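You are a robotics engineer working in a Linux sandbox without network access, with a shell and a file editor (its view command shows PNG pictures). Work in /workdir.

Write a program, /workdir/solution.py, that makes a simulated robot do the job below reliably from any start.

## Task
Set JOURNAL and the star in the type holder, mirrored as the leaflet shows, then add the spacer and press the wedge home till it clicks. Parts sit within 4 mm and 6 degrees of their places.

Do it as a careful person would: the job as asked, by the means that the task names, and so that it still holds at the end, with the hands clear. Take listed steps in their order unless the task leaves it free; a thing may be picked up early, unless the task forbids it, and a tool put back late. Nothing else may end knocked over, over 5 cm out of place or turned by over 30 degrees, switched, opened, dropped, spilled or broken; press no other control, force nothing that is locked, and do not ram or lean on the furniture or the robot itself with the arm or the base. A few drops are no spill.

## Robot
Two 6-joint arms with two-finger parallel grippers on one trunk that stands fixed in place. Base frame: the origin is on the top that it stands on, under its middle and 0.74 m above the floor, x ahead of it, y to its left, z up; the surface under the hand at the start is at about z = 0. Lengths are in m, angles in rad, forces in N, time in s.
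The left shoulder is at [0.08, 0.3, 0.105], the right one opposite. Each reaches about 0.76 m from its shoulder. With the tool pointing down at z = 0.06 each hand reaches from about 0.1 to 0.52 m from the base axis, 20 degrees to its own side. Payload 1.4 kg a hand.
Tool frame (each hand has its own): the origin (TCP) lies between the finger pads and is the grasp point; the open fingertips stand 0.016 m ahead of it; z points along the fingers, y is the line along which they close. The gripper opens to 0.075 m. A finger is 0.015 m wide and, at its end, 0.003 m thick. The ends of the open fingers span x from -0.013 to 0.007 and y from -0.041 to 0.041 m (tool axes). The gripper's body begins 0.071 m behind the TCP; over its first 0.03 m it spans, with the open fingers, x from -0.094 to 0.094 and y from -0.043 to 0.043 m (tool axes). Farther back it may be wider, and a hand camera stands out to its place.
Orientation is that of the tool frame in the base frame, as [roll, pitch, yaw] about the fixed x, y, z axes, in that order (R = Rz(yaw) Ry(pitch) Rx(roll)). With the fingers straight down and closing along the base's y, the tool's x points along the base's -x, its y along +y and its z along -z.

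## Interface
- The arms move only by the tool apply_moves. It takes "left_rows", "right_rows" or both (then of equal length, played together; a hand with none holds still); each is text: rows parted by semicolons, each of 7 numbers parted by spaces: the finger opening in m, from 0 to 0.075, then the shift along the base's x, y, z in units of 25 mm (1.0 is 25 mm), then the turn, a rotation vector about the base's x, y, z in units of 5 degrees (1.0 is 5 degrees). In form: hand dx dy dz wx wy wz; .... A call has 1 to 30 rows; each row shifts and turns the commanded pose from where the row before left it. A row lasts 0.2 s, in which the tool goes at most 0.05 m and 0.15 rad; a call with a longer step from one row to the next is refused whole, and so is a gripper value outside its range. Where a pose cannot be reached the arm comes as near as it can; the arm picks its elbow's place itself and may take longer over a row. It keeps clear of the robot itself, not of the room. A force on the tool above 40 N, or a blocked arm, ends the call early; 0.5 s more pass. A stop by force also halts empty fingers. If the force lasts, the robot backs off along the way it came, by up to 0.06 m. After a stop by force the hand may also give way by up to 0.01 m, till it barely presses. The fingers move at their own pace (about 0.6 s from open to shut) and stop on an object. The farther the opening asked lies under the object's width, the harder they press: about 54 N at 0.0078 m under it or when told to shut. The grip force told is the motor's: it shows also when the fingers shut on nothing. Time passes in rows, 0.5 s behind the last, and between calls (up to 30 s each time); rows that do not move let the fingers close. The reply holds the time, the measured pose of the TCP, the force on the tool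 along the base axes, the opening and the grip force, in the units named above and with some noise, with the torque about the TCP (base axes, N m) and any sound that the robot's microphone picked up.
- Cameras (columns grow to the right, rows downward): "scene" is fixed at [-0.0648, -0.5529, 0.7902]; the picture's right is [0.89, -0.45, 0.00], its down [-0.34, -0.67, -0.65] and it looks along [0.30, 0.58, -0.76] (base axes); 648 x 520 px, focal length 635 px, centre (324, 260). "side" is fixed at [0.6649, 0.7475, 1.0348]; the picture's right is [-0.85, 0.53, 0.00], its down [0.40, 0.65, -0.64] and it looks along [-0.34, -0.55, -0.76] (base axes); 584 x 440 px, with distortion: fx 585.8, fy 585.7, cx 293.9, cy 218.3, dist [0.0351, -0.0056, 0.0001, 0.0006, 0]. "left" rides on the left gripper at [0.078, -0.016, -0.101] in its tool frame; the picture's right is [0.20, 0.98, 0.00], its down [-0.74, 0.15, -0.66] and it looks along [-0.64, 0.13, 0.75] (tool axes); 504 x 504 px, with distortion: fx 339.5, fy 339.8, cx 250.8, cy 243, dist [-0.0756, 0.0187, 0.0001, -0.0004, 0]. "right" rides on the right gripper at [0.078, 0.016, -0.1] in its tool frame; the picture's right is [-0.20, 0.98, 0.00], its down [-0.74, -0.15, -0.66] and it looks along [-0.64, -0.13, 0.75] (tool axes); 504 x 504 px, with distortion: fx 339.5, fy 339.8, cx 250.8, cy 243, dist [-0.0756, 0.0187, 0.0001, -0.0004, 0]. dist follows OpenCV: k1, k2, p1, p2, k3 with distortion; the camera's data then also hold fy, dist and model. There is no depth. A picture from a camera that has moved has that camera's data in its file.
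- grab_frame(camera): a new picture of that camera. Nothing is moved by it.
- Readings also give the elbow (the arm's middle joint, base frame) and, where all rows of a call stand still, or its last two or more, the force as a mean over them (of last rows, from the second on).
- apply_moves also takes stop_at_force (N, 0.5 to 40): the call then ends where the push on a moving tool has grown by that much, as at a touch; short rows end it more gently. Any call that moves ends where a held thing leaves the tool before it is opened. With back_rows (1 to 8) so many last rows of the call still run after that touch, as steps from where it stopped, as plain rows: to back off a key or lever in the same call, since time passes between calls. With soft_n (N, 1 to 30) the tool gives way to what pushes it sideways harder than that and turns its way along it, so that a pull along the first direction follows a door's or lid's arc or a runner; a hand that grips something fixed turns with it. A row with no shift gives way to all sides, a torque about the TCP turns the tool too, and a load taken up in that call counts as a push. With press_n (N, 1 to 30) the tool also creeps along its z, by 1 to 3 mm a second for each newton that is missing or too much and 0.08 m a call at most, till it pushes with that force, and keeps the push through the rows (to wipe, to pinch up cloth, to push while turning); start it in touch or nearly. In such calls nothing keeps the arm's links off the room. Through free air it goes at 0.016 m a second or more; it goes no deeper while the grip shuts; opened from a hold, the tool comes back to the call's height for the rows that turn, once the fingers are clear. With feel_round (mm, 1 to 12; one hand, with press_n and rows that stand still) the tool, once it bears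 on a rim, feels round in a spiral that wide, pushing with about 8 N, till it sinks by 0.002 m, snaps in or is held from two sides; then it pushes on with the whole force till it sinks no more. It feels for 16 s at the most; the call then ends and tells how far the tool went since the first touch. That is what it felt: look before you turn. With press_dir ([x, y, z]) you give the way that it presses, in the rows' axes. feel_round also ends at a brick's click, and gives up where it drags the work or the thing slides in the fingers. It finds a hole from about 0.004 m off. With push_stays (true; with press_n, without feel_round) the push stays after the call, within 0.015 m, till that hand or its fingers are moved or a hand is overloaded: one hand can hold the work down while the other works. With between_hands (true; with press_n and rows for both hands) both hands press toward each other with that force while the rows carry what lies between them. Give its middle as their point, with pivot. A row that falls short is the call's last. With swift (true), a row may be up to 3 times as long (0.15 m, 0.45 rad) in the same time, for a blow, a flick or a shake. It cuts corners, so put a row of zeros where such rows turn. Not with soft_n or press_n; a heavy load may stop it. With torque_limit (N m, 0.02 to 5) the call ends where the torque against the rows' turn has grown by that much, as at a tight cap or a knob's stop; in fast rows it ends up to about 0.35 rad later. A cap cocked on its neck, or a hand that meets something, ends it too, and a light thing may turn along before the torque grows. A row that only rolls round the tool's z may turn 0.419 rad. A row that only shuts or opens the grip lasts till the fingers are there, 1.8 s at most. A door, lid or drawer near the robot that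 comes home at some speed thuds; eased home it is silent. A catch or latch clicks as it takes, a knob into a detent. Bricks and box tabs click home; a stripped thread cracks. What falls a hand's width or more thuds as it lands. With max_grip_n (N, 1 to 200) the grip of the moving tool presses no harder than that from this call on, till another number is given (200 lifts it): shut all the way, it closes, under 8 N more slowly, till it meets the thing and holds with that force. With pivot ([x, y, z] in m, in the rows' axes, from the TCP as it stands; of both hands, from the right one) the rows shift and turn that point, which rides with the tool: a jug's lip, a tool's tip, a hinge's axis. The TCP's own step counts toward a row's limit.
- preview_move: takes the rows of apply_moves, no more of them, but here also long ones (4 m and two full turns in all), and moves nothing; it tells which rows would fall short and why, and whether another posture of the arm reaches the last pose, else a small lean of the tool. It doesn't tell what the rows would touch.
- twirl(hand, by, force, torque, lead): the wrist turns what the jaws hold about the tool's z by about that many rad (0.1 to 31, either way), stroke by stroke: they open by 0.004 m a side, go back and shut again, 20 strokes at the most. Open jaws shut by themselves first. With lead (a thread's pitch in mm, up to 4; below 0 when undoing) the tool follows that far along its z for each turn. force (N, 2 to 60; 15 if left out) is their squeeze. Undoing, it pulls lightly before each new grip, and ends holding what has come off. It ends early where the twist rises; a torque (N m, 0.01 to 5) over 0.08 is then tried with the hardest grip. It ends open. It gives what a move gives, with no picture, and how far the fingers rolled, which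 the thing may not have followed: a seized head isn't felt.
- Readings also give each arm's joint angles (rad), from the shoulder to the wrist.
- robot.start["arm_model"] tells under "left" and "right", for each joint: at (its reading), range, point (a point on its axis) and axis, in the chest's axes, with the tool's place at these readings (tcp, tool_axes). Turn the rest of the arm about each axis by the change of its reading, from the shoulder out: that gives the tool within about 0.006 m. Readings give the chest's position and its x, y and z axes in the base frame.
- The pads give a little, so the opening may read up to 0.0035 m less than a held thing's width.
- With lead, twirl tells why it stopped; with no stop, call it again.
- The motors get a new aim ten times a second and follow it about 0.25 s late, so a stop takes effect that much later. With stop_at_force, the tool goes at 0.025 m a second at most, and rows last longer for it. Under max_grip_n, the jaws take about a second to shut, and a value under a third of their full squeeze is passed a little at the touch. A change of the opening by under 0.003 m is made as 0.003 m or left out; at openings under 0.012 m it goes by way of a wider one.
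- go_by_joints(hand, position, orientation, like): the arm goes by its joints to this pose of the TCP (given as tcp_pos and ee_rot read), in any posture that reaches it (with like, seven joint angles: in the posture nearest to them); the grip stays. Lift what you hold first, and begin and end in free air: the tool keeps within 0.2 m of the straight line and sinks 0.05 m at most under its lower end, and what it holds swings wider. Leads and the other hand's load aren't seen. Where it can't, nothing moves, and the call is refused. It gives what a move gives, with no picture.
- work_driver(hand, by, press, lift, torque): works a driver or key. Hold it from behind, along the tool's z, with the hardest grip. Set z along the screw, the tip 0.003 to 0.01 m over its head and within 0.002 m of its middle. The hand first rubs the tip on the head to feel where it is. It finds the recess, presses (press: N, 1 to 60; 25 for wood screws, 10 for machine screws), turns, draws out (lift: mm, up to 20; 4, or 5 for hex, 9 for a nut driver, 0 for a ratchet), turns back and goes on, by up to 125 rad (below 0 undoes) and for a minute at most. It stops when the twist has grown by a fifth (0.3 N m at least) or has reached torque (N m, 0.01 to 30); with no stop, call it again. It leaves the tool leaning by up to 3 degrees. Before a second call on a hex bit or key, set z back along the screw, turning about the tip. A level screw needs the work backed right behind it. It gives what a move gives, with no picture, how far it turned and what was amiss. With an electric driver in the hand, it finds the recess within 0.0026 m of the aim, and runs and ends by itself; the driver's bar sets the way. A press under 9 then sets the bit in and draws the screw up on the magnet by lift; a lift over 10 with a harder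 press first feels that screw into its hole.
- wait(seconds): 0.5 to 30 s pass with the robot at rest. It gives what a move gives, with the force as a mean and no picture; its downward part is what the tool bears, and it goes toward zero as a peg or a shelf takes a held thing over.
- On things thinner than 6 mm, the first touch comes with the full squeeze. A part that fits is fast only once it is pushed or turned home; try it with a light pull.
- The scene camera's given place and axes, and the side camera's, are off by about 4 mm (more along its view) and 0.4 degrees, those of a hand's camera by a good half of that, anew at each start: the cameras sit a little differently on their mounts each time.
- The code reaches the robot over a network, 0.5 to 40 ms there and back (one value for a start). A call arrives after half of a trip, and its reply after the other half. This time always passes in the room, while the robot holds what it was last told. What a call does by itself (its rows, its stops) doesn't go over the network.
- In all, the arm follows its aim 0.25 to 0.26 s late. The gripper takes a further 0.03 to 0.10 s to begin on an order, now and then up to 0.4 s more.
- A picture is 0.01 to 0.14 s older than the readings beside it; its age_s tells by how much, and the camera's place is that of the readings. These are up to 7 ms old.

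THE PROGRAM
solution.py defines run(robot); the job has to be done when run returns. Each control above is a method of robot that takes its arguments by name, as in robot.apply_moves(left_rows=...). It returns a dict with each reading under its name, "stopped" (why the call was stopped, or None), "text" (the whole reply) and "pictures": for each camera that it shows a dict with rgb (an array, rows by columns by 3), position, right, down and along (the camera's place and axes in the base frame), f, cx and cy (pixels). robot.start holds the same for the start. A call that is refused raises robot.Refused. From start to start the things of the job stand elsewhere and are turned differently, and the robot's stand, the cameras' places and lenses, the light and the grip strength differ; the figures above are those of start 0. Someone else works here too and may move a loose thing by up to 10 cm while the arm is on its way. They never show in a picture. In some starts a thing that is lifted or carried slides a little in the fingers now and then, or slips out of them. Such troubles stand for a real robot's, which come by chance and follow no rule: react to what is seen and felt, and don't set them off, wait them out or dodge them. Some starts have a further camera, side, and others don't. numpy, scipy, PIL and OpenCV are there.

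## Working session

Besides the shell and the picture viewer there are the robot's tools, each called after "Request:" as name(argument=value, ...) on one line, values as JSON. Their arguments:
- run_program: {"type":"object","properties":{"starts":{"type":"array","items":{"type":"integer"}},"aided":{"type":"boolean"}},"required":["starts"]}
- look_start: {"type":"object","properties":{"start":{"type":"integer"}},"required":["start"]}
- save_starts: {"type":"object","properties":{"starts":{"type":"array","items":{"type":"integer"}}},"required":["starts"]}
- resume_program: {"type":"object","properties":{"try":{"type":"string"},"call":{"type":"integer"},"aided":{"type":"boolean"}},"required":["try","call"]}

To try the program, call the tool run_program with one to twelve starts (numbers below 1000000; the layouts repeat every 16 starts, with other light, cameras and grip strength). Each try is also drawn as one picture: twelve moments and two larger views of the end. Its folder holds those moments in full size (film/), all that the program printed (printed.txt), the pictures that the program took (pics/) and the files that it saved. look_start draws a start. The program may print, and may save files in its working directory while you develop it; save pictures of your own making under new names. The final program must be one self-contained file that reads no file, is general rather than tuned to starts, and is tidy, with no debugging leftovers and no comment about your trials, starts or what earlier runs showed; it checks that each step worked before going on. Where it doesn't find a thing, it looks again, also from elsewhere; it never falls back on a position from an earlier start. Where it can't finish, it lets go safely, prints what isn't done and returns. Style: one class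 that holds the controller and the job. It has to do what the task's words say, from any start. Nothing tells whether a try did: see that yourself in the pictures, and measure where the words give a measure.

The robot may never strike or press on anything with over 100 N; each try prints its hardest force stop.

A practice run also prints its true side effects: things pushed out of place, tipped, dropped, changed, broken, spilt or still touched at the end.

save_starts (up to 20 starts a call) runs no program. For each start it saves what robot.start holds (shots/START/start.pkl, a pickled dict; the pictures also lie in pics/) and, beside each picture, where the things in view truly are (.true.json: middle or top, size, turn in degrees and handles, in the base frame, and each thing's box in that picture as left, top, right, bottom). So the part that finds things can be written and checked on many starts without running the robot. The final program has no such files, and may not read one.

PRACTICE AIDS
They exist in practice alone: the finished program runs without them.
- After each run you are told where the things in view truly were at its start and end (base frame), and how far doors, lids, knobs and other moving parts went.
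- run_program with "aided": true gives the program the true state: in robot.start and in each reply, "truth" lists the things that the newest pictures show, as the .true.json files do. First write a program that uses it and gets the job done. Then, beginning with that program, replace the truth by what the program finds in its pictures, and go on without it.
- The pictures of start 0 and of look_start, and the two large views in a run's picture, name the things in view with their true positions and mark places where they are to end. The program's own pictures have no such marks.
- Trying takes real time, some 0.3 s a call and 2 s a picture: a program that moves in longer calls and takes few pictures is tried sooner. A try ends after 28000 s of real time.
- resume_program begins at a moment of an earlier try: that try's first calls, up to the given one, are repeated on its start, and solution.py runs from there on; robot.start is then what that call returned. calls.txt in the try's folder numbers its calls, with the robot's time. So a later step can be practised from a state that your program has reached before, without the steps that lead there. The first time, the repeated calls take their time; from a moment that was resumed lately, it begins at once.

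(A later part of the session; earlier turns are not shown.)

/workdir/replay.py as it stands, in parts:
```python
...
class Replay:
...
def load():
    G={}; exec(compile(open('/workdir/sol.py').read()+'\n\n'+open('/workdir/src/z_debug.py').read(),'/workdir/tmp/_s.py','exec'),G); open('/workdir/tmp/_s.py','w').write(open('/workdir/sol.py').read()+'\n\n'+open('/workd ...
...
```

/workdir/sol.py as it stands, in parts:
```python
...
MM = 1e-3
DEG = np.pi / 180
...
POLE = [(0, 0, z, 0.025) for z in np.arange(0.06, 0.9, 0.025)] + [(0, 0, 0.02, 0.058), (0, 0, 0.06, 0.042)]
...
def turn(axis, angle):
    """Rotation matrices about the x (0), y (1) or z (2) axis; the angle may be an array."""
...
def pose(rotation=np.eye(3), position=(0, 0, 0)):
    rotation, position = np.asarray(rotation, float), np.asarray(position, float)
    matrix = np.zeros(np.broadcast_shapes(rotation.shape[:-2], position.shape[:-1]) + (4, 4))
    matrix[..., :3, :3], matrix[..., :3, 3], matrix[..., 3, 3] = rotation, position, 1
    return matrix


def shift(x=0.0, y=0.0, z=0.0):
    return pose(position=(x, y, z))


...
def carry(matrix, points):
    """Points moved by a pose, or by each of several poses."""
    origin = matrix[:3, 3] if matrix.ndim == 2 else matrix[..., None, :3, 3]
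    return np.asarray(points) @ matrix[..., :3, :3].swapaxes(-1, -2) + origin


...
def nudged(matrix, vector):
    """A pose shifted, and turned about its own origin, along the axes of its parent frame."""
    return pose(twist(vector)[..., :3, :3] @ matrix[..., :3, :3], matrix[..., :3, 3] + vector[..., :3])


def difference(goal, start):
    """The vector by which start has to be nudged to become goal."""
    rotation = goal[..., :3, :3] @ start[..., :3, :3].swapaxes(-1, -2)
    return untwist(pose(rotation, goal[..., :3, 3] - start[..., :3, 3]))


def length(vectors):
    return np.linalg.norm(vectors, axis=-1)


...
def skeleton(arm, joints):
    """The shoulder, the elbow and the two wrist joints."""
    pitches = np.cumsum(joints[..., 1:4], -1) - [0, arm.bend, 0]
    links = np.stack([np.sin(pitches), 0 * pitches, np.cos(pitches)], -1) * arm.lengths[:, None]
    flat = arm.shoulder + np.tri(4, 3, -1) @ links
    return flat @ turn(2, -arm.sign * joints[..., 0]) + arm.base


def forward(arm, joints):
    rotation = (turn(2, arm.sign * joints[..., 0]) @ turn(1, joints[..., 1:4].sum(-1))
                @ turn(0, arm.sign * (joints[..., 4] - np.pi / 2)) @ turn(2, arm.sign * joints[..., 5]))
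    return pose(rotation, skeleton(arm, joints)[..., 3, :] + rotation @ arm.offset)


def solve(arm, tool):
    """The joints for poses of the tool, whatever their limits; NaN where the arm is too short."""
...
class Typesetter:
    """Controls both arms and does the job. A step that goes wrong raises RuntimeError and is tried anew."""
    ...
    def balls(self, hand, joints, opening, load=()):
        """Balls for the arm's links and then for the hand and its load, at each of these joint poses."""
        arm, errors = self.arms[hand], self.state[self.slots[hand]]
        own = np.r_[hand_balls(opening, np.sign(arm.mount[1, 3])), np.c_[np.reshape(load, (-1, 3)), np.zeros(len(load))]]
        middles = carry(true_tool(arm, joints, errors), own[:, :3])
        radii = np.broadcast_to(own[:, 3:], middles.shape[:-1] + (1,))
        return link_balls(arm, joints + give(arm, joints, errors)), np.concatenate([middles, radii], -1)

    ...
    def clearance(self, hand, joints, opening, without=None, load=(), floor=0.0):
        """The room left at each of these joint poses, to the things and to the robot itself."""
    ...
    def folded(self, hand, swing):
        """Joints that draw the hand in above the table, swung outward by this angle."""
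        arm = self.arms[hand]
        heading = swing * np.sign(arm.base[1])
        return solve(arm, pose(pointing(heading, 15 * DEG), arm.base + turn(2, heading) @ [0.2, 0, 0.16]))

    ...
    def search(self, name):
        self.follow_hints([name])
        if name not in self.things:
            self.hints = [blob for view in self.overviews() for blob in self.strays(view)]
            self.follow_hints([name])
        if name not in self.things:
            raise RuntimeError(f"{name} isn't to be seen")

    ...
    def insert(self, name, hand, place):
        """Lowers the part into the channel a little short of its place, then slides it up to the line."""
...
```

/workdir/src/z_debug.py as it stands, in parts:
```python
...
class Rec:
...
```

```bash
cd /workdir && cat src/z_debug.py build.py replay.py tmp/ed.py tmp/x_press.py; ls tmp runs
```

```text
import pickle, time, traceback, os
np.set_printoptions(suppress=True, precision=2, linewidth=200)
_W={15:'J',22:'O',20:'U',19:'R',21:'N',24:'A',16:'L',25:'star'}
def truth_name(t):
    n=t['name']
    return 'holder' if 'holder' in n else 'leaflet' if 'leaflet' in n else 'spacer' if 'spacer' in n else 'wedge' if 'wedge' in n else _W.get(round(t['size'][0]*1e3),n)
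def mmdeg(v): return np.round(np.asarray(v)/spread(1,1,1,1,1,1),1)
class Rec:
    def __init__(s,robot): s.r=robot; s.start=robot.start; s.Refused=robot.Refused; s.log=[]; s.truth={}; s.n=0; s.note(s.start)
    def note(s,r):
        for t in r.get('truth') or []: s.truth[truth_name(t)]=t
    def __getattr__(s,k):
        def f(**a):
            r=getattr(s.r,k)(**a); s.n+=1; s.log.append((k,a,r)); s.note(r)
            if k=='preview_move':
                if 'short' in r['text']: print('   #%d'%s.n,r['text'][:150]) if Dbg.V>1 else 0
            elif k!='grab_frame':
                ex=[l for l in r['text'].split('\n') if not l.startswith(('left_','right_','chest','time')) and 'allow a turn' not in l]
                if ex or r.get('stopped'): print('   #%d'%s.n,k,r.get('stopped'),ex)
            return r
        return f
class Dbg(Typesetter):
    V=1; DRAW=False; RESUME=None; AFTER=None
    def keep(s):
        if type(s.robot.r).__name__=='Replay': return
        os.makedirs('ck',exist_ok=True); d={k:v for k,v in vars(s).items() if k not in('robot','models','last')}; d['hints']=[SimpleNamespace(colour=h.colour,spot=h.spot) for h in s.hints]; d['reply']={k:v for k,v in s.reply.items() if k!='pictures'}
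        pickle.dump(d,open('ck/%d.pkl'%s.robot.n,'wb'))
    def set_part(s,name):
        s.keep(); return super().set_part(name)
    def say(s,*a): print('#%d t%.0f'%(s.robot.n,s.reply.get('time',0)),*a)
    def fit(s,view,name,guess,cov):
        f=super().fit(view,name,guess,cov); s.last=f
        if f is not None and s.DRAW: s.draw(view,name,f)
        return f
    def draw(s,view,name,f):
        if not hasattr(view,'canvas'): view.canvas=cv2.resize(np.uint8(255*(view.image/view.image.max())**.7),None,fx=2,fy=2,interpolation=cv2.INTER_CUBIC); view.n=s.robot.n
        for q in f.pixels: cv2.circle(view.canvas,np.int32(((q+.5)*2-.5)*8),7,(0,0,255) if name!='holder' else (255,0,0),-1,cv2.LINE_AA,3)
        os.makedirs('ov',exist_ok=True); cv2.imwrite('ov/%03d.jpg'%view.n,view.canvas[:800,:,::-1])
    def track(s,view,name,*a):
        r=super().track(view,name,*a)
        if not r: s.say('  track',name,r,s.last and (round(s.last.score,2),round(s.last.share,2),s.last.count))
        return r
    def fuse(s,view,name,fit):
        e=s.expect(view.hand,name)[0]; d=difference(fit.pose,e); rng=length(fit.measured[:3,3])/length(e[:3,3])-1
        o=super().fuse(view,name,fit)
        s.stats.append((s.robot.n,name,s.things[name].parent if name in s.things else '',fit.score,o,rng,length(e[:3,3])))
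        if s.V>1 or o>30: s.say('  fuse',view.hand[0],name,'sc %.2f n%d odd %.0f'%(fit.score,fit.count,o),mmdeg(d),'range %.1f%%'%(rng*100))
        return o
    def identify(s,view,blob):
        n=super().identify(view,blob)
        if s.V>0: s.say(' identify',blob.colour,blob.spot[:2].round(3).tolist(),'d%.2f'%blob.distance,n,s.vs(n) if n else '')
        return n
    def vs(s,n):
        t=s.robot.truth.get(n)
        if not t: return ''
        M=s.locate(n) if n!='leaflet' else s.leaflet; M=M@shift(y={'holder':.059,'leaflet':.0965}.get(n,0))
        return 'vs truth %s %.0f'%(((M[:2,3]-t['centre'][:2])*1e3).round(),(np.arctan2(M[1,0],M[0,0])/DEG-t['yaw']+180)%360-180)
    def survey(s):
        if s.RESUME: return
        super().survey(); s.say('survey done; missing',[n for n in SIZES if n not in s.things],'|',s.vs('holder'),'|',s.vs('leaflet'))
    def plan(s,name):
        t0=time.time(); n0=s.robot.n; h,g,par,pl=super().plan(name); T=s.locate(name)@g; U=s.locate(par)@pl@g
        ln=lambda T:np.arcsin(-T[2,0])/DEG
        s.say('plan',name,h,par,'lean %.0f -> %.0f'%(ln(T),ln(U)),'tip',(carry(g,FINGERTIP)*1e3).round(1),'camside %.1f'%(inverse(s.locate('holder'))@U)[0,0],(pl[:2,3].round(2) if par=='table' else ''),'%.1fs'%(time.time()-t0),s.robot.n-n0)
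        return h,g,par,pl
    def look_in_hand(s,name,hand):
        v=super().look_in_hand(name,hand); st=mmdeg(s.state[s.slots[name]])
        if s.V>1 or np.abs(st).max()>2.5: s.say('  in hand',name,st,'w',s.reply[hand+'_grip_width'],s.reply[hand+'_finger_force'])
        return v
    def off(s,name):
        R=s.relative(name,'holder'); return mmdeg(min((difference(R,place_of(name)@t) for t in twins_of(name)),key=lambda d:length(d[3:])))
    def look_at_line(s,view):
        super().look_at_line(view)
        for name in s.on(view.hand):
            if s.V>0: s.say('  held',name,s.off(name),'F',s.reply[view.hand+'_force'])
    def settle(s,hand,tool,tol,tries=3):
        n=s.robot.n; super().settle(hand,tool,tol,tries)
        if s.V>1: s.say('  settle',s.robot.n-n,'miss %.2f'%(s.miss(hand,tool)*1e3))
    def insert(s,name,hand,place):
        super().insert(name,hand,place); s.say('SET',name,s.off(name))
def report(tr):
    if 'holder' not in tr: return
    t=tr['holder']; H=pose(turn(2,t['yaw']*DEG),np.array(t['centre'])*[1,1,0])@shift(y=-.059)
    print('TRUTH',' | '.join('%s %s y%.0f t%d'%(n,((carry(inverse(H),tr[n]['centre'])-place_of(n)[:3,3])*1e3).round().astype(int).tolist(),(tr[n]['yaw']-t['yaw']+180)%360-180,tr[n]['tilt']) for n in SIZES if n in tr))
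def run(robot):
    rec=Rec(robot); t0=time.time(); Dbg.stats=[]
    if Dbg.RESUME:
        ru,rec.n=Dbg.RESUME; rec.start=pickle.load(open('/workdir/runs/%s/start.pkl'%ru,'rb')); d=Dbg(rec); vars(d).update(pickle.load(open('/workdir/runs/%s/ck/%d.pkl'%(ru,rec.n),'rb')))
    else: d=Dbg(rec)
    if type(robot).__name__!='Replay': pickle.dump(dict(rec.start),open('start.pkl','wb'))
    try:
        d.work(); d.keep()
        if Dbg.AFTER: Dbg.AFTER(d)
    except Exception: traceback.print_exc(); print(traceback.format_exc())
    if type(robot).__name__=='Replay': return d
    rec.grab_frame(camera='scene'); report(rec.truth); print('calls',rec.n,'real %.0f'%(time.time()-t0))
    for k,a,r in rec.log:
        for p in (r.get('pictures') or {}).values(): p['rgb']=cv2.imencode('.png',p['rgb'])[1]
    pickle.dump((dict(rec.start),[(k,a,dict(r)) for k,a,r in rec.log],Dbg.stats),open('log.pkl','wb'))
import sys,glob
sys.path.insert(0,'/workdir/tmp')
s=''.join(open(f).read() for f in sorted(glob.glob('/workdir/src/[a-y]_*.py')))
if '@GLYPHS@' in s:
    import glyphs_mm; s=s.replace('@GLYPHS@',glyphs_mm.text())
open('/workdir/sol.py','w').write(s)
if len(sys.argv)>1:
    if sys.argv[1]!='final': s+='\n\n'+open('/workdir/src/z_debug.py').read()+'\n'+' \n'.join(sys.argv[2:])+'\n'
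    open('/workdir/solution.py','w').write(s)
import sys,pickle,glob,subprocess,cv2,numpy as np
class Replay:
    replay=True
    class Refused(Exception): pass
    def __init__(s,run):
        s.start,s.log,s.stats=pickle.load(open(glob.glob(f'/workdir/runs/{run}*/log.pkl')[0],'rb')); s.i=0
    def __getattr__(s,k):
        def f(**a):
            if s.i>=len(s.log) or s.log[s.i][0]!=k: print('replay ends at',s.i+1,k); raise SystemExit
            r=s.log[s.i][2]; s.i+=1
            for p in (r.get('pictures') or {}).values():
                if p['rgb'].ndim<3: p['rgb']=cv2.imdecode(p['rgb'],1)
            return r
        return f
def load():
    G={}; exec(compile(open('/workdir/sol.py').read()+'\n\n'+open('/workdir/src/z_debug.py').read(),'/workdir/tmp/_s.py','exec'),G); open('/workdir/tmp/_s.py','w').write(open('/workdir/sol.py').read()+'\n\n'+open('/workdir/src/z_debug.py').read()); return G
if __name__=='__main__':
    G=load()
    for l in sys.argv[2:]: exec(l,G)
    G['run'](Replay(sys.argv[1]))
class Ed:
    def __init__(s,f): s.f='/workdir/src/'+f; s.s=open(s.f).read()
    def rep(s,a,b,n=1):
        assert s.s.count(a)==n,(a,s.s.count(a)); s.s=s.s.replace(a,b)
    def between(s,a,b,new):
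        assert s.s.count(a)==1,(a,s.s.count(a)); i=s.s.index(a); j=s.s.index(b,i) if b else len(s.s); s.s=s.s[:i]+new+s.s[j:]
    def __enter__(s): return s
    def __exit__(s,t,*a):
        if t is None: open(s.f,'w').write(s.s)
def _w(s):
    name='wedge'
    top=lambda: carry(s.locate(name),[0,0,s.models[name].half[2]])
    hand='left'; arm=s.arms[hand]; d=top()-arm.base; R=pointing(np.arctan2(d[1],d[0]),LEAN*DEG)
    tool=lambda h: pose(R,top()+h*UP)@shift(*-FINGERTIP)
    s.hover(hand,tool(0),0.0)
    for h in (30,10,4):
        s.settle(hand,tool(h*MM),MM); v=s.snap(hand); s.look_at_line(v); s.say(h,s.off(name),s.off('spacer'))
    s.lower(hand,tool(-3*MM)); s.say(s.reply['text'])
    for n in (8,16,24,30):
        s.send(hand,[arm.aim]*12,press_n=n,press_dir=[0,0,-1]); s.say(n,[l for l in s.reply['text'].split('\n') if not l.startswith(('right','chest'))],list(s.reply))
        s.say('tip',mmdeg(difference(s.locate(hand)@shift(*FINGERTIP),tool(0)@shift(*FINGERTIP))))
        r=s.robot.grab_frame(camera='left'); print([t for t in r['truth'] if 'wedge' in t['name'] or 'holder' in t['name']])
    s.rest(hand); s.say(arm.bias/DEG); s.rise(hand); s.look_at_line(s.snap(hand)); s.say(s.off(name))
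Dbg.work=_w; LEAN=10
runs:
002_start1
003_start0
004_start0
005_start0
006_start0
006_start15
006_start8
007_start0
007_start13
007_start22
007_start4
007_start5
007_start9
008_start0
009_start0
010_start0
011_start0
012_start0
013_start0
014_start0
015_start0
016_start0

tmp:
_s.py
a.png
ba.py
bias.py
ed.py
fing.pkl
fing.py
fits.pkl
fr.py
g.pkl
glyphs.pkl
glyphs_mm.py
m.png
m0.png
m12.png
m6.png
orc.py
par.pkl
par_use.pkl
pfits.pkl
r.py
rec.pkl
tri.py
tri2.py
x_oracle.py
x_orbit.py
x_press.py
```

```bash
cd /workdir && cat tmp/orc.py tmp/x_oracle.py; python3 - <<'E'
import pickle,collections,re
d=pickle.load(open('runs/016_start0/oracle.pkl','rb'))
c=collections.Counter(re.sub(r'[-\d.]+','#',t)[:200] for q,t in d)
for k,v in c.most_common(12): print(v,k)
E
```

```text
import sys,re,pickle; sys.path.insert(0,'/workdir')
import replay,numpy as np
G=replay.load(); globals().update(G)
R=replay.Replay('011'); s=Typesetter(Rec(R)); hand='right'; arm=s.arms[hand]
s.arms['left'].joints=s.folded('left',70*DEG); s.state[:]=0
O=pickle.load(open('runs/011_start0/oracle.pkl','rb'))
Q=[];Y=[]
import collections; why=collections.Counter()
for path,t in O:
    m=re.search(r'\(row (\d+): ([^;]*);',t)
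    n=len(path)
    if m:
        why[m.group(2)]+=1; n=int(m.group(1))-1
        if 'body' in m.group(2): Q.append(path[n]);Y.append(1)
    Q+=list(path[max(0,n-6):n]);Y+=[0]*len(path[max(0,n-6):n])
Q=np.array(Q);Y=np.array(Y,bool); print(why,len(Q))
links,own=s.balls(hand,Q,.045); mv=np.concatenate([links[:,4:],own],1)
def dist(F): 
    F=np.array(F); return (length(mv[:,:,None,:3]-F[:,:3])-F[:,3]-mv[:,:,None,3]).min(2)
dp=dist(POLE); db=dist([(*arm.base[:2], z, 0.047) for z in (0.03, 0.07, 0.11)])
fo=(length(own[:, -30:, None, :3] - links[:, None, :5, :3]) - own[:, -30:, None, 3] - links[:, None, :5, 3])
c=s.clearance(hand,Q,.045,floor=-1)
print('free but mine<0',(c[~Y]<0).sum(),'of',(~Y).sum(),' hit but mine>0',(c[Y]>0).sum(),'of',Y.sum())
for i in np.flatnonzero(Y):
    if c[i]>-0.005: print('%.0f | pole %.0f b%d at %s | base %.0f b%d | fold %.0f'%(c[i]*1e3,dp[i].min()*1e3,dp[i].argmin(),mv[i,dp[i].argmin(),:3].round(2),db[i].min()*1e3,db[i].argmin(),fo[i].min()*1e3), (Q[i]/DEG).round())
print(mv.shape)
for nm,d in (('pole',dp.min(1)),('base',db.min(1)),('fold',fo.min((1,2)))): print(nm,'free quantiles',np.quantile(d[~Y],[0,.01,.03,.1]).round(3))
print('-----')
T=forward(arm,Q); sk=skeleton(arm,Q)
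def seg(a,b,n=25): return a[:,None]+(b-a)[:,None]*np.linspace(0,1,n)[:,None]
N=len(Q); b0=np.tile(arm.base,(N,1))
A={'tcp':T[:,None,:3,3],'tip':carry(T,[[0,0,.016]]),'hand':seg(T[:,:3,3],sk[:,3]),'h-40':carry(T,[[0,0,-.04]]),'h-70':carry(T,[[0,0,-.07]]),'h-100':carry(T,[[0,0,-.1]]),'w5':sk[:,3:4],'w4':sk[:,2:3],'fore':seg(sk[:,1],sk[:,2])[:,12:],'cam':carry(T,[[.085,.016,-.105]]),'back':carry(T,[[-.08,0,-.075]]),'mot':carry(T,[[-.044,0,-.12]])}
B={'base':seg(b0,b0+[0,0,.1]),'sh':sk[:,:1],'upper':seg(sk[:,0],sk[:,1]),'pole':seg(b0*0,b0*0+[0,0,.8],80),'foot':seg(b0*0,b0*0+[0,0,.03],3)}
D={(a,b):length(A[a][:,:,None]-B[b][:,None]).min((1,2)) for a in A for b in B}
left=Y.copy()
for it in range(10):
    best=max(D,key=lambda k:(D[k][left]<np.sort(D[k][~Y])[3]).sum()); th=np.sort(D[best][~Y])[3]; n=(D[best][left]<th).sum()
    print(best,'%.3f'%th,n,'of',left.sum(), np.sort(D[best][left])[:n+3].round(3)[::max(1,n//8)]); left&=~(D[best]<th)
def _w(s):
    hand='right'; arm=s.arms[hand]; rng=np.random.default_rng(1); out=[]
    for h,a in s.arms.items():
        s.send(h, timed(a, joint_path(a, a.aim, s.folded(h, 70*DEG if h=='left' else -30*DEG)), 0.04)); s.rest(h)
    for k in range(4500):
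        while True:
            ctr,rad=[(arm.base,.28),(arm.base,.28),(np.zeros(3),.22),(s.arms['left'].base,.25)][k%4]
            c=ctr+[rng.uniform(-.1,rad),rng.uniform(-rad,rad),rng.uniform(.02,.13)]
            T=pose(pointing(rng.uniform(0,2*np.pi),rng.uniform(-45,55)*DEG),c); q=solve(arm,T)
            if leeway(arm,q)>.04 and -.01<s.clearance(hand,q[None],.045)[1,0]<.075: break
        out.append((q,s.robot.r.preview_move(right_rows=row_text(.045,T,arm.command))['text']))
    pickle.dump(out,open('oracle.pkl','wb'))
Dbg.work=_w
2981 every row is in reach
521 right hand would fall short: row # (row #: the arm would meet the robot's body; short by # m and # rad; no clear posture reaches the last pose from here; it does with the tool turned by [#, #, #] rad 
488 right hand would fall short: row # (row #: the arm would meet the robot's body; short by # m and # rad; another posture of the arm reaches the last pose)
305 right hand would fall short: row # (row #: the arm would meet the robot's body; short by # m and # rad; no clear posture reaches the last pose from here)
81 right hand would fall short: row # (row #: joint # at its end (# is at the shoulder); short by # m and # rad; another posture of the arm reaches the last pose)
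66 right hand would fall short: row # (row #: the arm would meet the other arm; short by # m and # rad; no clear posture reaches the last pose from here; it does with the tool turned by [#, #, #] rad abo
32 right hand would fall short: row # (row #: joint # at its end (# is at the shoulder); short by # m and # rad; no clear posture reaches the last pose from here; it does with the tool turned by [#, #, #
16 right hand would fall short: row # (row #: joint # at its end (# is at the shoulder); short by # m and # rad; no clear posture reaches the last pose from here)
8 right hand would fall short: row # (row #: the arm would meet the other arm; short by # m and # rad; no clear posture reaches the last pose from here)
1 right hand would fall short: row # (row #: the arm would meet the other arm; short by # m and # rad; another posture of the arm reaches the last pose)
1 right hand would fall short: row # (row #: joint #, # at its end (# is at the shoulder); short by # m and # rad; another posture of the arm reaches the last pose)
```

```bash
cd /workdir && cat > tmp/orc2.py <<'E'
import sys,re,pickle; sys.path.insert(0,'/workdir')
import replay,numpy as np
G=replay.load(); globals().update(G)
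R=replay.Replay('013'); s=Typesetter(Rec(R)); hand='right'; arm=s.arms[hand]
s.arms['left'].joints=s.folded('left',70*DEG); s.state[:]=0
O=pickle.load(open('runs/016_start0/oracle.pkl','rb'))
Q=[];Y=[];K=[]
for k,(q,t) in enumerate(O):
    if 'every row' in t: Q.append(q);Y.append(0);K.append(k%4)
    elif 'no clear' in t and 'would meet' in t: Q.append(q);Y.append(1 if 'body' in t else 2);K.append(k%4)
    elif 'would meet' in t: Q.append(q);Y.append(3);K.append(k%4)
Q=np.array(Q);Y=np.array(Y);K=np.array(K)
for k in range(4): print(k,np.bincount(Y[K==k]))
T=forward(arm,Q); sk=skeleton(arm,Q)
def seg(a,b,n=25): return a[:,None]+(b-a)[:,None]*np.linspace(0,1,n)[:,None]
N=len(Q); b0=np.tile(arm.base,(N,1)); b1=b0*[1,-1,1]
A={'tcp':T[:,None,:3,3],'tip':carry(T,[[0,0,.016]]),'hand':seg(T[:,:3,3],sk[:,3]),'h-40':carry(T,[[0,0,-.04]]),'h-70':carry(T,[[0,0,-.07]]),'h-100':carry(T,[[0,0,-.1]]),'w5':sk[:,3:4],'w4':sk[:,2:3],'fore':seg(sk[:,1],sk[:,2])[:,12:],'elbow':sk[:,1:2],'cam':carry(T,[[.085,.016,-.105]]),'back':carry(T,[[-.08,0,-.075]]),'mot':carry(T,[[-.044,0,-.12]])}
B={'base':seg(b0,b0+[0,0,.1]),'base1':seg(b1,b1+[0,0,.1]),'sh':sk[:,:1],'upper':seg(sk[:,0],sk[:,1]),'pole':seg(b0*0,b0*0+[0,0,.8],80),'foot':seg(b0*0,b0*0+[0,0,.03],3)}
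if __name__=='__main__':
  D={(a,b):length(A[a][:,:,None]-B[b][:,None]).min((1,2)) for a in A for b in B}
  left=Y==1; F=Y==0
  for it in range(10):
    best=max(D,key=lambda k:(D[k][left]<np.sort(D[k][F])[3]).sum()); th=np.sort(D[best][F])[3]; n=(D[best][left]<th).sum()
    print(best,'%.3f'%th,n,'of',left.sum(), np.sort(D[best][left])[:n+3].round(3)[::max(1,n//8)], np.bincount(K[left&(D[best]<th)])); left&=~(D[best]<th)
  for j in range(6): print(j,np.quantile(Q[(Y==1)&(K<2),j]/DEG,[0,.05,.25,.5,.75,.95,1]),np.quantile(Q[F&(K<2),j]/DEG,[0,.05,.25,.5,.75,.95,1]))
  print(arm.limits/DEG, arm.shoulder, arm.lengths, arm.offset, arm.bend/DEG)
E
python3 tmp/orc2.py
```

```text
0 [672 234   0 175]
1 [671 233   0 183]
2 [748 234  12  95]
3 [890 125  62  36]
('back', 'sh') 0.104 73 of 826 [0.08 0.08 0.09 0.09 0.09 0.1  0.1  0.1  0.1 ] [23 34 16]
('h-40', 'base') 0.098 47 of 753 [0.08 0.08 0.09 0.09 0.09 0.09 0.1  0.1  0.1  0.1 ] [22 23  2]
('cam', 'sh') 0.066 32 of 706 [0.05 0.06 0.06 0.06 0.06 0.06 0.06 0.06 0.07] [15 12  5]
('h-100', 'base1') 0.136 26 of 674 [0.1  0.12 0.12 0.13 0.13 0.13 0.13 0.14 0.14 0.14] [ 0  0  0 26]
('mot', 'base') 0.126 22 of 648 [0.1  0.11 0.12 0.12 0.12 0.12 0.12 0.12 0.12 0.13 0.13 0.13 0.13] [8 9 5]
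('h-40', 'foot') 0.099 15 of 626 [0.08 0.09 0.09 0.09 0.09 0.09 0.1  0.1  0.1  0.1  0.1  0.1  0.1  0.1  0.1  0.1  0.1  0.1 ] [1 3 9 2]
('h-70', 'sh') 0.085 13 of 611 [0.08 0.08 0.08 0.08 0.08 0.08 0.08 0.08 0.08 0.08 0.08 0.08 0.08 0.09 0.09 0.09] [4 5 4]
('mot', 'pole') 0.072 11 of 598 [0.06 0.06 0.06 0.07 0.07 0.07 0.07 0.07 0.07 0.07 0.07 0.07 0.07 0.07] [1 4 5 1]
('back', 'base1') 0.110 9 of 587 [0.07 0.08 0.09 0.09 0.09 0.09 0.09 0.1  0.11 0.11 0.11 0.11] [0 0 2 7]
('tcp', 'sh') 0.077 7 of 578 [0.07 0.07 0.07 0.07 0.07 0.08 0.08 0.08 0.08 0.08] [3 4]
0 [-141.26 -124.44  -66.29   30.17   98.37  136.28  170.14] [-106.05  -70.6   -18.54   29.08   71.18  104.98  160.51]
1 [-58.45 -44.4  -36.66 -27.64 -10.67   6.73  38.35] [-52.87 -38.26 -25.33 -14.59   0.36  22.37  42.83]
2 [ 90.17 120.29 136.95 143.22 148.04 156.4  167.06] [ 75.42 102.69 120.82 129.87 137.98 149.2  168.96]
3 [ 7.95 40.13 59.46 66.45 74.69 82.66 85.52] [ 0.84 32.67 54.83 66.35 75.36 83.22 85.57]
4 [ 46.53  55.37  77.5   90.6  105.58 124.96 142.89] [ 35.98  56.16  79.78  90.31 102.86 124.97 144.04]
5 [-114.63  -96.74  -58.87  -14.19   50.07  101.15  115.62] [-115.67  -95.39  -36.98   -0.73   42.45   93.53  114.15]
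[[-148.  -88.    2.  -88.    2. -118.]
 [ 173.  118.  175.   88.  178.  118.]] [0.02 0.   0.11] [0.26 0.25 0.07] [ 0.04 -0.    0.17] 13.75410067159192
```

```bash
cd /workdir && cat > tmp/orc3.py <<'E'
exec(open('tmp/orc2.py').read().split("if __name__")[0])
S=[]
for k,(q,t) in enumerate(O):
    if 'would meet' in t or 'every row' in t:
        m=re.search(r'short by ([\d.]+) m and ([\d.]+) rad',t); S.append([float(m.group(1)),float(m.group(2))] if m else [0,0])
S=np.array(S)
for y in (1,2,3):
    print(y,np.quantile(S[Y==y],[0,.1,.25,.5,.75,.9,1],axis=0).T)
i=np.flatnonzero((Y==1)&(K<2))[:25]
c=s.clearance(hand,Q,.045,floor=-1)[1]
for j in i: print((Q[j]/DEG).round(), S[j], '%.0f'%(c[j]*1e3), (T[j,:3,3]-arm.base).round(3), 'r %.3f'%length((T[j,:3,3]-arm.base)[:2]))
print([t for q,t in O if 'no clear' in t][:2])
E
python3 tmp/orc3.py
```

```text
0 [672 234   0 175]
1 [671 233   0 183]
2 [748 234  12  95]
3 [890 125  62  36]
1 [[0.   0.01 0.02 0.05 0.12 0.19 0.27]
 [0.   0.04 0.1  0.24 0.65 1.27 2.06]]
2 [[0.   0.01 0.01 0.02 0.03 0.05 0.07]
 [0.   0.02 0.02 0.05 0.09 0.14 0.52]]
3 [[0.   0.07 0.1  0.16 0.22 0.25 0.34]
 [0.02 0.22 0.54 0.96 1.33 1.66 2.15]]
[119. -14. 149.  55. 131. -75.] [0.02 0.3 ] 52 [0.06 0.18 0.07] r 0.193
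[  1. -22. 142.  77. 106. -42.] [0.07 0.21] 5 [ 0.07 -0.07  0.07] r 0.100
[ 73. -38. 148.  65.  82. -54.] [0.05 0.47] 1 [0.04 0.1  0.04] r 0.108
[-83. -45. 151.  30.  82.  -8.] [0.22 1.15] 1 [ 0.04 -0.21  0.08] r 0.218
[104. -40. 137.  84.  96. 102.] [0.09 0.21] 7 [-0.05  0.1   0.09] r 0.109
[-128.  -18.  144.   68.   69.   55.] [0.18 1.55] 24 [ 0.01 -0.13  0.06] r 0.133
[ 33. -21. 139.  78.  79.  32.] [0.03 0.17] -9 [0.03 0.08 0.08] r 0.087
[-109.  -24.  151.   62.   70.   65.] [0.15 1.54] 14 [ 0.06 -0.12  0.04] r 0.131
[ 84. -11. 139.  69.  85.  15.] [0.06 0.24] 2 [-0.02  0.09  0.04] r 0.092
[-45. -35. 143.  72.  91. -60.] [0.1  0.16] 5 [ 0.04 -0.1   0.06] r 0.104
[ 23. -16. 148.  63. 100. -34.] [0.06 0.21] 4 [ 0.09 -0.02  0.02] r 0.092
[ 84. -29. 152.  28.  68. -35.] [0.14 0.91] 16 [-0.02  0.22  0.03] r 0.216
[ 71. -16. 148.  43.  61. 100.] [0.02 0.09] -11 [-0.05  0.22  0.04] r 0.227
[-49. -26. 140.  84.  56.  61.] [0.  0.1] 17 [0.14 0.03 0.12] r 0.146
[ -8. -35. 151.  62.  63. -87.] [0.03 0.17] 8 [0.12 0.02 0.02] r 0.124
[124.  13.  99.  84. 104. -39.] [0.1 0.8] -3 [-0.08  0.23  0.12] r 0.244
[118. -12. 127.  65.  90. -63.] [0.01 0.12] 32 [-0.06  0.19  0.07] r 0.197
[131.   1. 120.  72. 126. -68.] [0.11 1.33] 0 [-0.04  0.24  0.12] r 0.245
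[-17. -11. 148.  60. 117. -56.] [0.09 0.26] 31 [ 0.06 -0.13  0.04] r 0.146
[127.   8. 115.  66.  99. -45.] [0.11 0.91] 6 [-0.09  0.21  0.06] r 0.234
[ 26. -28. 145.  66.  87.  50.] [0.02 0.12] 8 [0.07 0.08 0.04] r 0.112
[-127.  -32.  141.   75.   92.  -28.] [0.18 1.43] -6 [-0.07 -0.04  0.07] r 0.078
[ 67. -37. 144.  61.  76. -47.] [0.02 0.14] 12 [0.04 0.13 0.06] r 0.135
[ 56.  -8. 147.  59.  67.  49.] [0.09 0.31] 27 [-0.03  0.13  0.03] r 0.133
[-64. -26. 144.  58.  91.  17.] [0.04 0.3 ] -3 [ 0.06 -0.11  0.04] r 0.126
["right hand would fall short: row 1 (row 1: the arm would meet the robot's body; short by 0.017 m and 0.297 rad; no clear posture reaches the last pose from here; it does with the tool turned by [-0.192, -0.052, -0.175] rad about the base axes)", "right hand would fall short: row 1 (row 1: the arm would meet the robot's body; short by 0.013 m and 0.052 rad; no clear posture reaches the last pose from here; it does with the tool turned by [0.052, 0.14, 0.209] rad about the base axes)"]
```

```bash
cd /workdir && cat > tmp/orc4.py <<'E'
exec(open('tmp/orc3.py').read().split("for y in")[0])
from scipy.optimize import minimize
T0=forward(arm,s.folded('right',-30*DEG))
d=difference(T,T0); fr=np.c_[S[:,0]/length(d[:,:3]),S[:,1]/length(d[:,3:])]
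b=(Y==1)|(Y==3)
print(np.quantile((fr[b,0]-fr[b,1]),[0,.05,.25,.5,.75,.95,1]))
print(fr[b][:20].T)
E
python3 tmp/orc4.py; python3 -c "import torch" ; python3 -c "import jax"; python3 -c "import sklearn"; python3 -c "import numba"
```

```text
0 [672 234   0 175]
1 [671 233   0 183]
2 [748 234  12  95]
3 [890 125  62  36]
[-0.21 -0.02 -0.01 -0.    0.    0.01  0.28]
[[0.1  0.64 0.05 0.31 0.49 0.28 0.05 0.55 0.63 0.39 0.21 0.6  0.46 0.08 0.42 0.37 0.24 0.2  0.66 0.38]
 [0.1  0.64 0.05 0.29 0.5  0.28 0.05 0.56 0.63 0.41 0.21 0.61 0.46 0.09 0.42 0.37 0.24 0.22 0.67 0.38]]Traceback (most recent call last):
  File "<string>", line 1, in <module>
    import torch
ModuleNotFoundError: No module named 'torch'
Traceback (most recent call last):
  File "<string>", line 1, in <module>
    import jax
ModuleNotFoundError: No module named 'jax'
Traceback (most recent call last):
  File "<string>", line 1, in <module>
    import sklearn
ModuleNotFoundError: No module named 'sklearn'
Traceback (most recent call last):
  File "<string>", line 1, in <module>
    import numba
ModuleNotFoundError: No module named 'numba'
```

```bash
cd /workdir && cat > tmp/orc5.py <<'E'
exec(open('tmp/orc3.py').read().split("for y in")[0])
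T0=forward(arm,s.folded('right',-30*DEG))
d=difference(T,T0); L=np.c_[length(d[:,:3]),length(d[:,3:])]
w=L/[.001,.001]; fr=(S/L*w**2).sum(1)/(w**2).sum(1)
ok=((Y==1)|(Y==3))&(np.abs(S[:,0]/L[:,0]-S[:,1]/L[:,1])<.03)
TB=nudged(T0,d[ok]*(1-fr[ok,None])); QB=solve(arm,TB); g=~np.isnan(QB).any(1); QB=QB[g]; TB=TB[g]
QF=Q[Y==0]; TF=T[Y==0]
if __name__=='__main__':
  c=s.clearance(hand,QB,.045,floor=-1)[1]; print(len(QB),np.quantile(c,[0,.05,.25,.5,.75,.95,1])*1e3)
  c2=s.clearance(hand,QF,.045,floor=-1)[1]; print(np.quantile(c2,[0,.01,.05,.25,.5,.75,.95,1])*1e3)
  def feats(Q):
    T=forward(arm,Q); sk=skeleton(arm,Q); N=len(Q); b0=np.tile(arm.base,(N,1)); b1=b0*[1,-1,1]
    A={'tcp':T[:,None,:3,3],'hand':seg(T[:,:3,3],sk[:,3]),'h-40':carry(T,[[0,0,-.04]]),'h-70':carry(T,[[0,0,-.07]]),'h-100':carry(T,[[0,0,-.1]]),'w5':sk[:,3:4],'w4':sk[:,2:3],'fore':seg(sk[:,1],sk[:,2])[:,12:],'elbow':sk[:,1:2],'cam':carry(T,[[.085,.016,-.105]]),'back':carry(T,[[-.08,0,-.075]]),'mot':carry(T,[[-.044,0,-.12]])}
    B={'base':seg(b0,b0+[0,0,.1]),'base1':seg(b1,b1+[0,0,.1]),'sh':sk[:,:1],'upper':seg(sk[:,0],sk[:,1]),'pole':seg(b0*0,b0*0+[0,0,.8],80),'foot':seg(b0*0,b0*0+[0,0,.03],3)}
    return {(a,b):length(A[a][:,:,None]-B[b][:,None]).min((1,2)) for a in A for b in B}
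  DB,DF=feats(QB),feats(QF); left=np.ones(len(QB),bool)
  for it in range(12):
    best=max(DB,key=lambda k:(DB[k][left]<np.sort(DF[k])[10]+.004).sum()); th=np.sort(DF[best])[10]+.004; n=(DB[best][left]<th).sum()
    print(best,'%.3f'%th,n,'of',left.sum(), np.sort(DB[best][left])[:n+3].round(3)[::max(1,n//8)]*1e3); left&=~(DB[best]<th)
  import matplotlib; matplotlib.use('Agg'); import matplotlib.pyplot as P
E
python3 tmp/orc5.py
```

```text
0 [672 234   0 175]
1 [671 233   0 183]
2 [748 234  12  95]
3 [890 125  62  36]
1289 [-59.18 -13.77  -3.25   8.87  22.37  35.71  63.48]
[-11.83  -7.03   1.2   24.    41.51  58.17  71.97  79.13]
('elbow', 'sh') 0.268 1289 of 1289 [264. 264. 264. 264. 264. 264. 264. 264. 264.]
('tcp', 'base') 0.104 0 of 0 []
('tcp', 'base') 0.104 0 of 0 []
('tcp', 'base') 0.104 0 of 0 []
('tcp', 'base') 0.104 0 of 0 []
('tcp', 'base') 0.104 0 of 0 []
('tcp', 'base') 0.104 0 of 0 []
('tcp', 'base') 0.104 0 of 0 []
('tcp', 'base') 0.104 0 of 0 []
('tcp', 'base') 0.104 0 of 0 []
('tcp', 'base') 0.104 0 of 0 []
('tcp', 'base') 0.104 0 of 0 []Traceback (most recent call last):
  File "/workdir/tmp/orc5.py", line 20, in <module>
    import matplotlib; matplotlib.use('Agg'); import matplotlib.pyplot as P
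    ^^^^^^^^^^^^^^^^^
ModuleNotFoundError: No module named 'matplotlib'
```

```bash
cd /workdir && cat > tmp/orc6.py <<'E'
exec(open('tmp/orc5.py').read().split("if __name__")[0])
rng=np.random.default_rng(int(sys.argv[1]))
QA=np.r_[QB,QF]; isb=np.r_[np.ones(len(QB),bool),np.zeros(len(QF),bool)]
TA=forward(arm,QA); SK=skeleton(arm,QA); N=len(QA)
Rz=turn(2,arm.sign*QA[:,0])
F={'tool':TA,'world':np.tile(np.eye(4),(N,1,1)),'own':np.tile(shift(*arm.base),(N,1,1)),'other':np.tile(shift(*arm.base*[1,-1,1]),(N,1,1)),
 'swing':pose(Rz,np.tile(arm.base,(N,1))),'upper':pose(Rz@turn(1,QA[:,1]),SK[:,0]),'fore':pose(Rz@turn(1,QA[:,1]+QA[:,2]-arm.bend),SK[:,1])}
mv=[('tool',p) for p in [(0,25,0,12),(0,-25,0,12),(-20,30,-35,20),(-20,-30,-35,20),(-75,25,-75,25),(-75,-25,-75,25),(-30,25,-75,25),(-30,-25,-75,25),(84,16,-105,25),(20,0,-100,25),(-44,0,-120,40),(-44,0,-170,40)]]+[('fore',(0,0,z,40)) for z in (100,150,200,250)]
fx=[('own',(0,0,z,47)) for z in (30,70)]+[('swing',(0,0,110,47)),('swing',(30,0,70,30))]+[('upper',(0,0,z,40)) for z in (0,40,80,120)]+[('other',(0,0,z,47)) for z in (30,70,110)]+[('world',(0,0,z,25)) for z in range(60,420,30)]+[('world',(0,0,20,58))]
P=np.array([p for f,p in mv+fx],float)*MM; FR=np.stack([F[f] for f,p in mv+fx],1); m=len(mv)
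mask=np.array([[0 if not(a=='fore' and b in('upper','swing','own')) else 1. for b,_ in fx] for a,_ in mv])
P0=P.copy(); m1=0*P; m2=0*P
def ev(P,tau):
    X=np.einsum('nkij,kj->nki',FR[:,:,:3,:3],P[:,:3])+FR[:,:,:3,3]
    dv=X[:,:m,None]-X[:,None,m:]; dl=length(dv); D=dl-P[:m,None,3]-P[None,m:,3]+mask
    c=D.min((1,2)); w=np.exp(-(D-c[:,None,None])/tau); w/=w.sum((1,2),keepdims=True)
    return c,w,dv/dl[...,None]
for it in range(500):
    c,w,u=ev(P,.006*(1-it/520))
    g=np.where(isb,np.clip(c/.004,-1,1)*np.where(c<-.015,.2,1),np.clip(c/.004,-1,0))
    gw=w*g[:,None,None]; gx=np.concatenate([(gw[...,None]*u).sum(2),-(gw[...,None]*u).sum(1)],1)
    gr=np.c_[np.einsum('nkij,nki->kj',FR[:,:,:3,:3],gx),-np.r_[gw.sum((0,2)),gw.sum((0,1))]]+(P-P0)*30
    gr[[i for i,(f,p) in enumerate(mv+fx) if f in('world','own','other')],:2]=0
    m1=.9*m1+.1*gr; m2=.99*m2+.01*gr**2; P=P-.0006*(1-it/520)*m1/(np.sqrt(m2/(1-.99**(it+1)))+1)
    if it%100==99: print(it,np.quantile(c[isb],[.02,.1,.25,.5,.75,.9,.98])*1e3,np.quantile(c[~isb],[0,.01,.05])*1e3)
use=np.r_[w[isb].sum((0,2)),w[isb].sum((0,1))]
for (f,p),q,k in zip(mv+fx,P,use): print(f,(q*1e3).round(),int(k))
E
time python3 tmp/orc6.py 0
```

```text
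0 [672 234   0 175]
1 [671 233   0 183]
2 [748 234  12  95]
3 [890 125  62  36]
99 [-12.72  -4.35  -1.79   0.14   2.41  10.14  24.56] [-23.02  -6.85   0.97]
199 [-13.93  -3.82  -1.62   0.07   2.18   9.49  19.81] [-29.09  -7.06   0.81]
299 [-11.97  -3.9   -1.6    0.09   2.13   8.06  17.16] [-32.2   -6.89   1.22]
399 [-11.57  -3.75  -1.57   0.1    2.09   7.34  16.31] [-34.5   -7.54   1.19]
499 [-11.71  -3.64  -1.61   0.06   2.03   7.    15.38] [-35.41  -7.58   1.19]
tool [-3. 34.  2. 14.] 207
tool [ -1. -43.   5.  10.] 197
tool [ -3.  40. -42.  18.] 53
tool [ -8. -44. -53.  22.] 59
tool [-71.  33. -61.  32.] 100
tool [-70. -40. -60.  26.] 78
tool [ -8.  48. -67.  22.] 86
tool [-18. -39. -71.  30.] 28
tool [  82.   14. -115.   21.] 365
tool [  15.    4. -102.   17.] 0
tool [ -42.   -7. -111.   27.] 2
tool [ -45.  -20. -167.   16.] 2
fore [14. 17. 80. 44.] 10
fore [ -1.   1. 151.  40.] 0
fore [  2.  14. 189.  23.] 1
fore [-24. -35. 308.  30.] 95
own [ 0.  0. 30. 45.] 0
own [ 0.  0. 70. 48.] 0
swing [ -0.   1. 109.  46.] 0
swing [80.  7. 59. 13.] 104
upper [ 6.  0. -2. 43.] 472
upper [ 1. -6. 40. 47.] 135
upper [-1. -4. 76. 40.] 88
upper [  0.  -2. 116.  37.] 98
other [  0.   0. -20. 120.] 72
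other [ 0.  0. 69. 49.] 0
other [  0.   0. 113.  51.] 3
world [ 0.  0. 60. 25.] 0
world [ 0.  0. 78. 36.] 48
world [  0.   0. 117.  20.] 29
world [  0.   0. 141.  10.] 20
world [  0.   0. 177.   2.] 29
world [  0.   0. 230.   9.] 16
world [  0.   0. 248.  14.] 1
world [  0.   0. 262.  26.] 38
world [  0.   0. 297.  18.] 28
world [  0.   0. 320.  13.] 20
world [  0.   0. 362.   8.] 28
world [  0.   0. 408.   7.] 7
world [ 0.  0. 26. 54.] 45
real	1m14.911s
user	1m11.107s
sys	0m3.531s
```

```bash
cd /workdir && cat > tmp/orc7.py <<'E'
exec(open('tmp/orc5.py').read().split("if __name__")[0])
from scipy.optimize import minimize
QA=np.r_[QB,QF]; isb=np.r_[np.ones(len(QB),bool),np.zeros(len(QF),bool)]
links,own=s.balls(hand,QA,.045); SK=skeleton(arm,QA); mv=np.concatenate([links[:,4:],own],1)
def dist(m,F): return (length(m[:,:,None,:3]-F[...,None,:,:3])-F[...,None,:,3]-m[:,:,None,3]).min((1,2))
nf=own.shape[1]-20
C={}
for nm,m in (('fing',own[:,:nf]),('body',own[:,nf:-8]),('cam',own[:,-8:-3]),('mot',own[:,-3:]),('link',links[:,4:])):
    for fn,F in (('pole',np.array(POLE[:-2])),('foot',np.array(POLE[-2:])),('base',np.array([(*arm.base[:2],z,.047) for z in (.03,.07,.11)])),('other',np.array([(*arm.base[:2]*[1,-1],z,.047) for z in (.03,.07,.11)])),('upper',links[:,:5])):
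        if nm=='link' and fn=='upper': continue
        C[nm,fn]=dist(m,F)
K_=list(C); D=np.array([C[k] for k in K_]).T
x=np.zeros(len(K_))+.008
def loss(x):
    c=(D-x).min(1); return np.where(isb,np.abs(c).clip(0,.02),(-c).clip(0)).sum()
for it in range(6):
    for j in range(len(x)):
        cand=np.arange(-.03,.05,.001); x[j]=cand[np.argmin([loss(np.r_[x[:j],v,x[j+1:]])+1e-3*abs(v) for v in cand])]
c=(D-x).min(1); a=(D-x).argmin(1)
print(np.quantile(c[isb],[.02,.1,.25,.5,.75,.9,.98])*1e3,np.quantile(c[~isb],[0,.01,.05])*1e3)
for j,k in enumerate(K_): 
    if (a[isb]==j).sum(): print(k,'%.0f'%(x[j]*1e3),(a[isb]==j).sum(), np.quantile(c[isb&(a==j)],[.1,.5,.9])*1e3)
bad=np.flatnonzero(isb&(c>.012))
for i in bad[:30]: print((QA[i]/DEG).round(),K_[a[i]],'%.0f'%(c[i]*1e3))
E
time python3 tmp/orc7.py
```

```text
0 [672 234   0 175]
1 [671 233   0 183]
2 [748 234  12  95]
3 [890 125  62  36]
[-17.65  -8.31  -3.07   1.01   5.85  18.7   37.32] [-20.8   -5.31   2.75]
('fing', 'pole') 2 8 [-3.3   0.14  3.55]
('fing', 'foot') 10 91 [-11.53   3.17  10.07]
('fing', 'other') 11 4 [ 2.81 14.28 47.68]
('fing', 'upper') 17 281 [-8.54  0.28  6.37]
('body', 'pole') 0 96 [-12.33   2.83  17.22]
('body', 'foot') 23 37 [-4.02  9.79 34.27]
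('body', 'base') 36 79 [-7.64  0.27  3.69]
('body', 'other') 28 37 [-1.62 30.55 46.71]
('body', 'upper') 30 199 [-8.44  0.72 19.73]
('cam', 'pole') -22 16 [-5.37  0.54 11.1 ]
('cam', 'foot') -1 4 [-0.43  4.71 12.18]
('cam', 'base') 11 78 [-7.93  1.04  8.55]
('cam', 'upper') 0 273 [-6.04  0.04  8.94]
('mot', 'upper') 2 1 [3.95 3.95 3.95]
('link', 'pole') -2 83 [-26.36  14.14  32.57]
('link', 'other') 44 2 [14.63 16.82 19.01]
[114. -13. 145.  59. 130. -62.] ('body', 'foot') 26
[111. -10. 124.  77.  87.  32.] ('link', 'pole') 32
[83. 37. 80. 62. 72. 89.] ('link', 'pole') 36
[110. -10. 130.  69. 104. -25.] ('body', 'foot') 15
[78. 41. 66. 73. 80. 82.] ('body', 'other') 47
[ 83.  37.  84.  46.  54. 111.] ('body', 'other') 15
[ 83.  41.  67.  73.  70. -92.] ('link', 'pole') 29
[104. -11. 129.  70.  98.  -8.] ('cam', 'upper') 12
[116. -14. 127.  66.  90. -59.] ('fing', 'foot') 34
[103. -10. 119.  77. 119. -20.] ('link', 'pole') 18
[103. -12. 123.  70. 100. -18.] ('body', 'pole') 17
[ 78.  34.  78.  59.  48. -70.] ('body', 'other') 44
[ 46. -15. 133.  72.  81.  33.] ('fing', 'upper') 20
[ 83. -13. 117.  77.  97. 101.] ('cam', 'pole') 28
[105. -15. 120.  69. 120.  78.] ('body', 'pole') 20
[78. 40. 69. 71. 80. 89.] ('body', 'other') 46
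[ 64.  -7. 133.  77.  75.  31.] ('fing', 'upper') 13
[ 85.  23. 100.  16.  75. -15.] ('link', 'pole') 27
[-55. -10. 137.  67.  84.  16.] ('cam', 'upper') 16
[113. -16. 123.  67.  87. -34.] ('body', 'pole') 29
[  85.   40.   76.   57.  108. -100.] ('link', 'pole') 23
[ 86.  41.  65.  73.  75. -84.] ('link', 'pole') 18
[ 63. -23. 135.  70.  87.  41.] ('fing', 'upper') 16
[80. 28. 90. 28. 85. -6.] ('body', 'other') 26
[ 84.  36.  76.  52. 107.  48.] ('link', 'pole') 27
[113. -12. 122.  74. 100. -31.] ('body', 'pole') 25
[ 74.  31.  97.  44.  59. 100.] ('body', 'foot') 49
[71. 53. 54. 83. 63. 69.] ('body', 'other') 55
[ 74.  35.  82.  46.  42. -66.] ('body', 'other') 38
[107. -12. 117.  80.  92.  -9.] ('body', 'pole') 22
real	0m2.171s
user	0m1.866s
sys	0m0.504s
```

```bash
cd /workdir && cp -r src src_bak3 && grep -n "heard\|snap\|tip\b" runs/015_start0/printed.txt | cut -c1-420 | head -20; cat runs/014_start0/printed.txt | cut -c1-200 | tail -40
```

```text
25:#707 t539 tip [ 0.1 -0.3  0.3 -0.1 -0.1  0. ]
28:#709 t542 tip [-0.7  0.6 -0.6 -0.3 -0.2  0.1]
30:   #711 apply_moves None ['heard: snap']
31:#711 t545 24 ['time: 545.3', 'left_tcp_pos: [0.1985, 0.1459, 0.0592]', 'left_ee_rot: [-3.1, 0.185, 2.342]', 'left_force: [-2.2, 2.4, 24.9]', 'left_mean force: [-2.18, 1.39, 23.15]', 'left_moment: [0.14, 0.02, -0.02]', 'left_grip_width: 0.0', 'left_finger_force: 36.8', 'left_joint angles: [0.806, -0.227, 0.0, 2.274, 0.909, 1.531, 0.007]', 'left_elbow: [0.0332, 0.3289, 0.3621]', "left joints allow a turn about the t
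32:#711 t545 tip [ 0.1 -0.2 -2.6 -0.8 -0.7  0. ]
35:#713 t548 tip [-1.4  1.2 -5.  -0.7 -0.5  0.1]
#451 t363 plan spacer left table lean 30 -> 30 tip [0.5 0.  0.9] camside 0.4 [ 0.33 -0.06] 17.8s 96
#473 t395 plan spacer right holder lean 8 -> 7 tip [ 3.6  0.  -3. ] camside 1.0  1.9s 4
spacer: the right arm finds no free way
#491 t413 plan spacer right table lean 7 -> 5 tip [ 3.3  0.1 -1.4] camside 0.5 [ 0.18 -0.15] 8.2s 4
#502 t427 plan spacer right holder lean 8 -> 7 tip [ 3.6  0.  -3. ] camside 1.0  1.9s 4
#515 t439   in hand spacer [-1.   0.  -0.9 -0.  -2.8  0.2] w 0.0243 43.2
#515 t439   held spacer [ 0.2  0.7 35.8 -0.1  0.3 -0.7] F [0.5, 1.7, 1.0]
#518 t442   in hand spacer [-1.  -0.  -0.9 -0.  -3.   0.2] w 0.0243 43.0
#518 t442   held spacer [-4.3 -0.2 26.4 -0.1  0.   0.1] F [0.6, 1.0, -0.6]
#521 t444   held spacer [-4.4 -0.2 12.8 -0.  -0.4  0.1] F [0.0, -0.6, -0.8]
#523 t446   held spacer [-3.5 -0.2  2.5  0.2 -0.5  0.1] F [-1.6, -2.1, -0.4]
#526 t449   held spacer [ 0.4 -0.2  1.6  0.1  0.1  0. ] F [-0.8, 0.0, -0.7]
#530 t453 SET spacer [ 1.  -0.3  1.   0.6  0.1 -0.1]
#638 t453 plan wedge right table lean -0 -> 0 tip [1. 4. 0.] camside 0.9 [ 0.33 -0.12] 18.3s 108
#665 t483 plan wedge left holder lean 53 -> -38 tip [-1.5  0.   2. ] camside 0.8  5.9s 8
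#686 t515   held wedge [-3.1 -0.3 52.9  0.9  0.4 -0.3] F [0.7, -0.2, 0.7]
#688 t517   held wedge [-2.2  0.6 28.3 -0.1 -0.3  0.6] F [1.4, 2.1, -0.5]
#690 t518   held wedge [-0.8 -0.5 12.6 -0.1 -0.4  0.1] F [-0.2, 0.3, 0.5]
#692 t520   held wedge [ 0.6  0.1  3.9  0.3 -0.9  0.2] F [0.3, 0.5, 2.0]
#695 t523 SET wedge [-0.1 -0.   4.   0.1  1.6 -0.2]
TRUTH J [-1, 0, 0] y0 t0 | O [0, 0, 0] y0 t0 | U [0, 0, 0] y0 t0 | R [1, 0, 0] y0 t0 | N [0, 0, 0] y-180 t0 | A [1, 1, 0] y0 t0 | L [1, 1, 0] y0 t0 | star [1, 0, 0] y0 t0 | spacer [1, 0, 1] y-180 t0 |
calls 696 real 157
```

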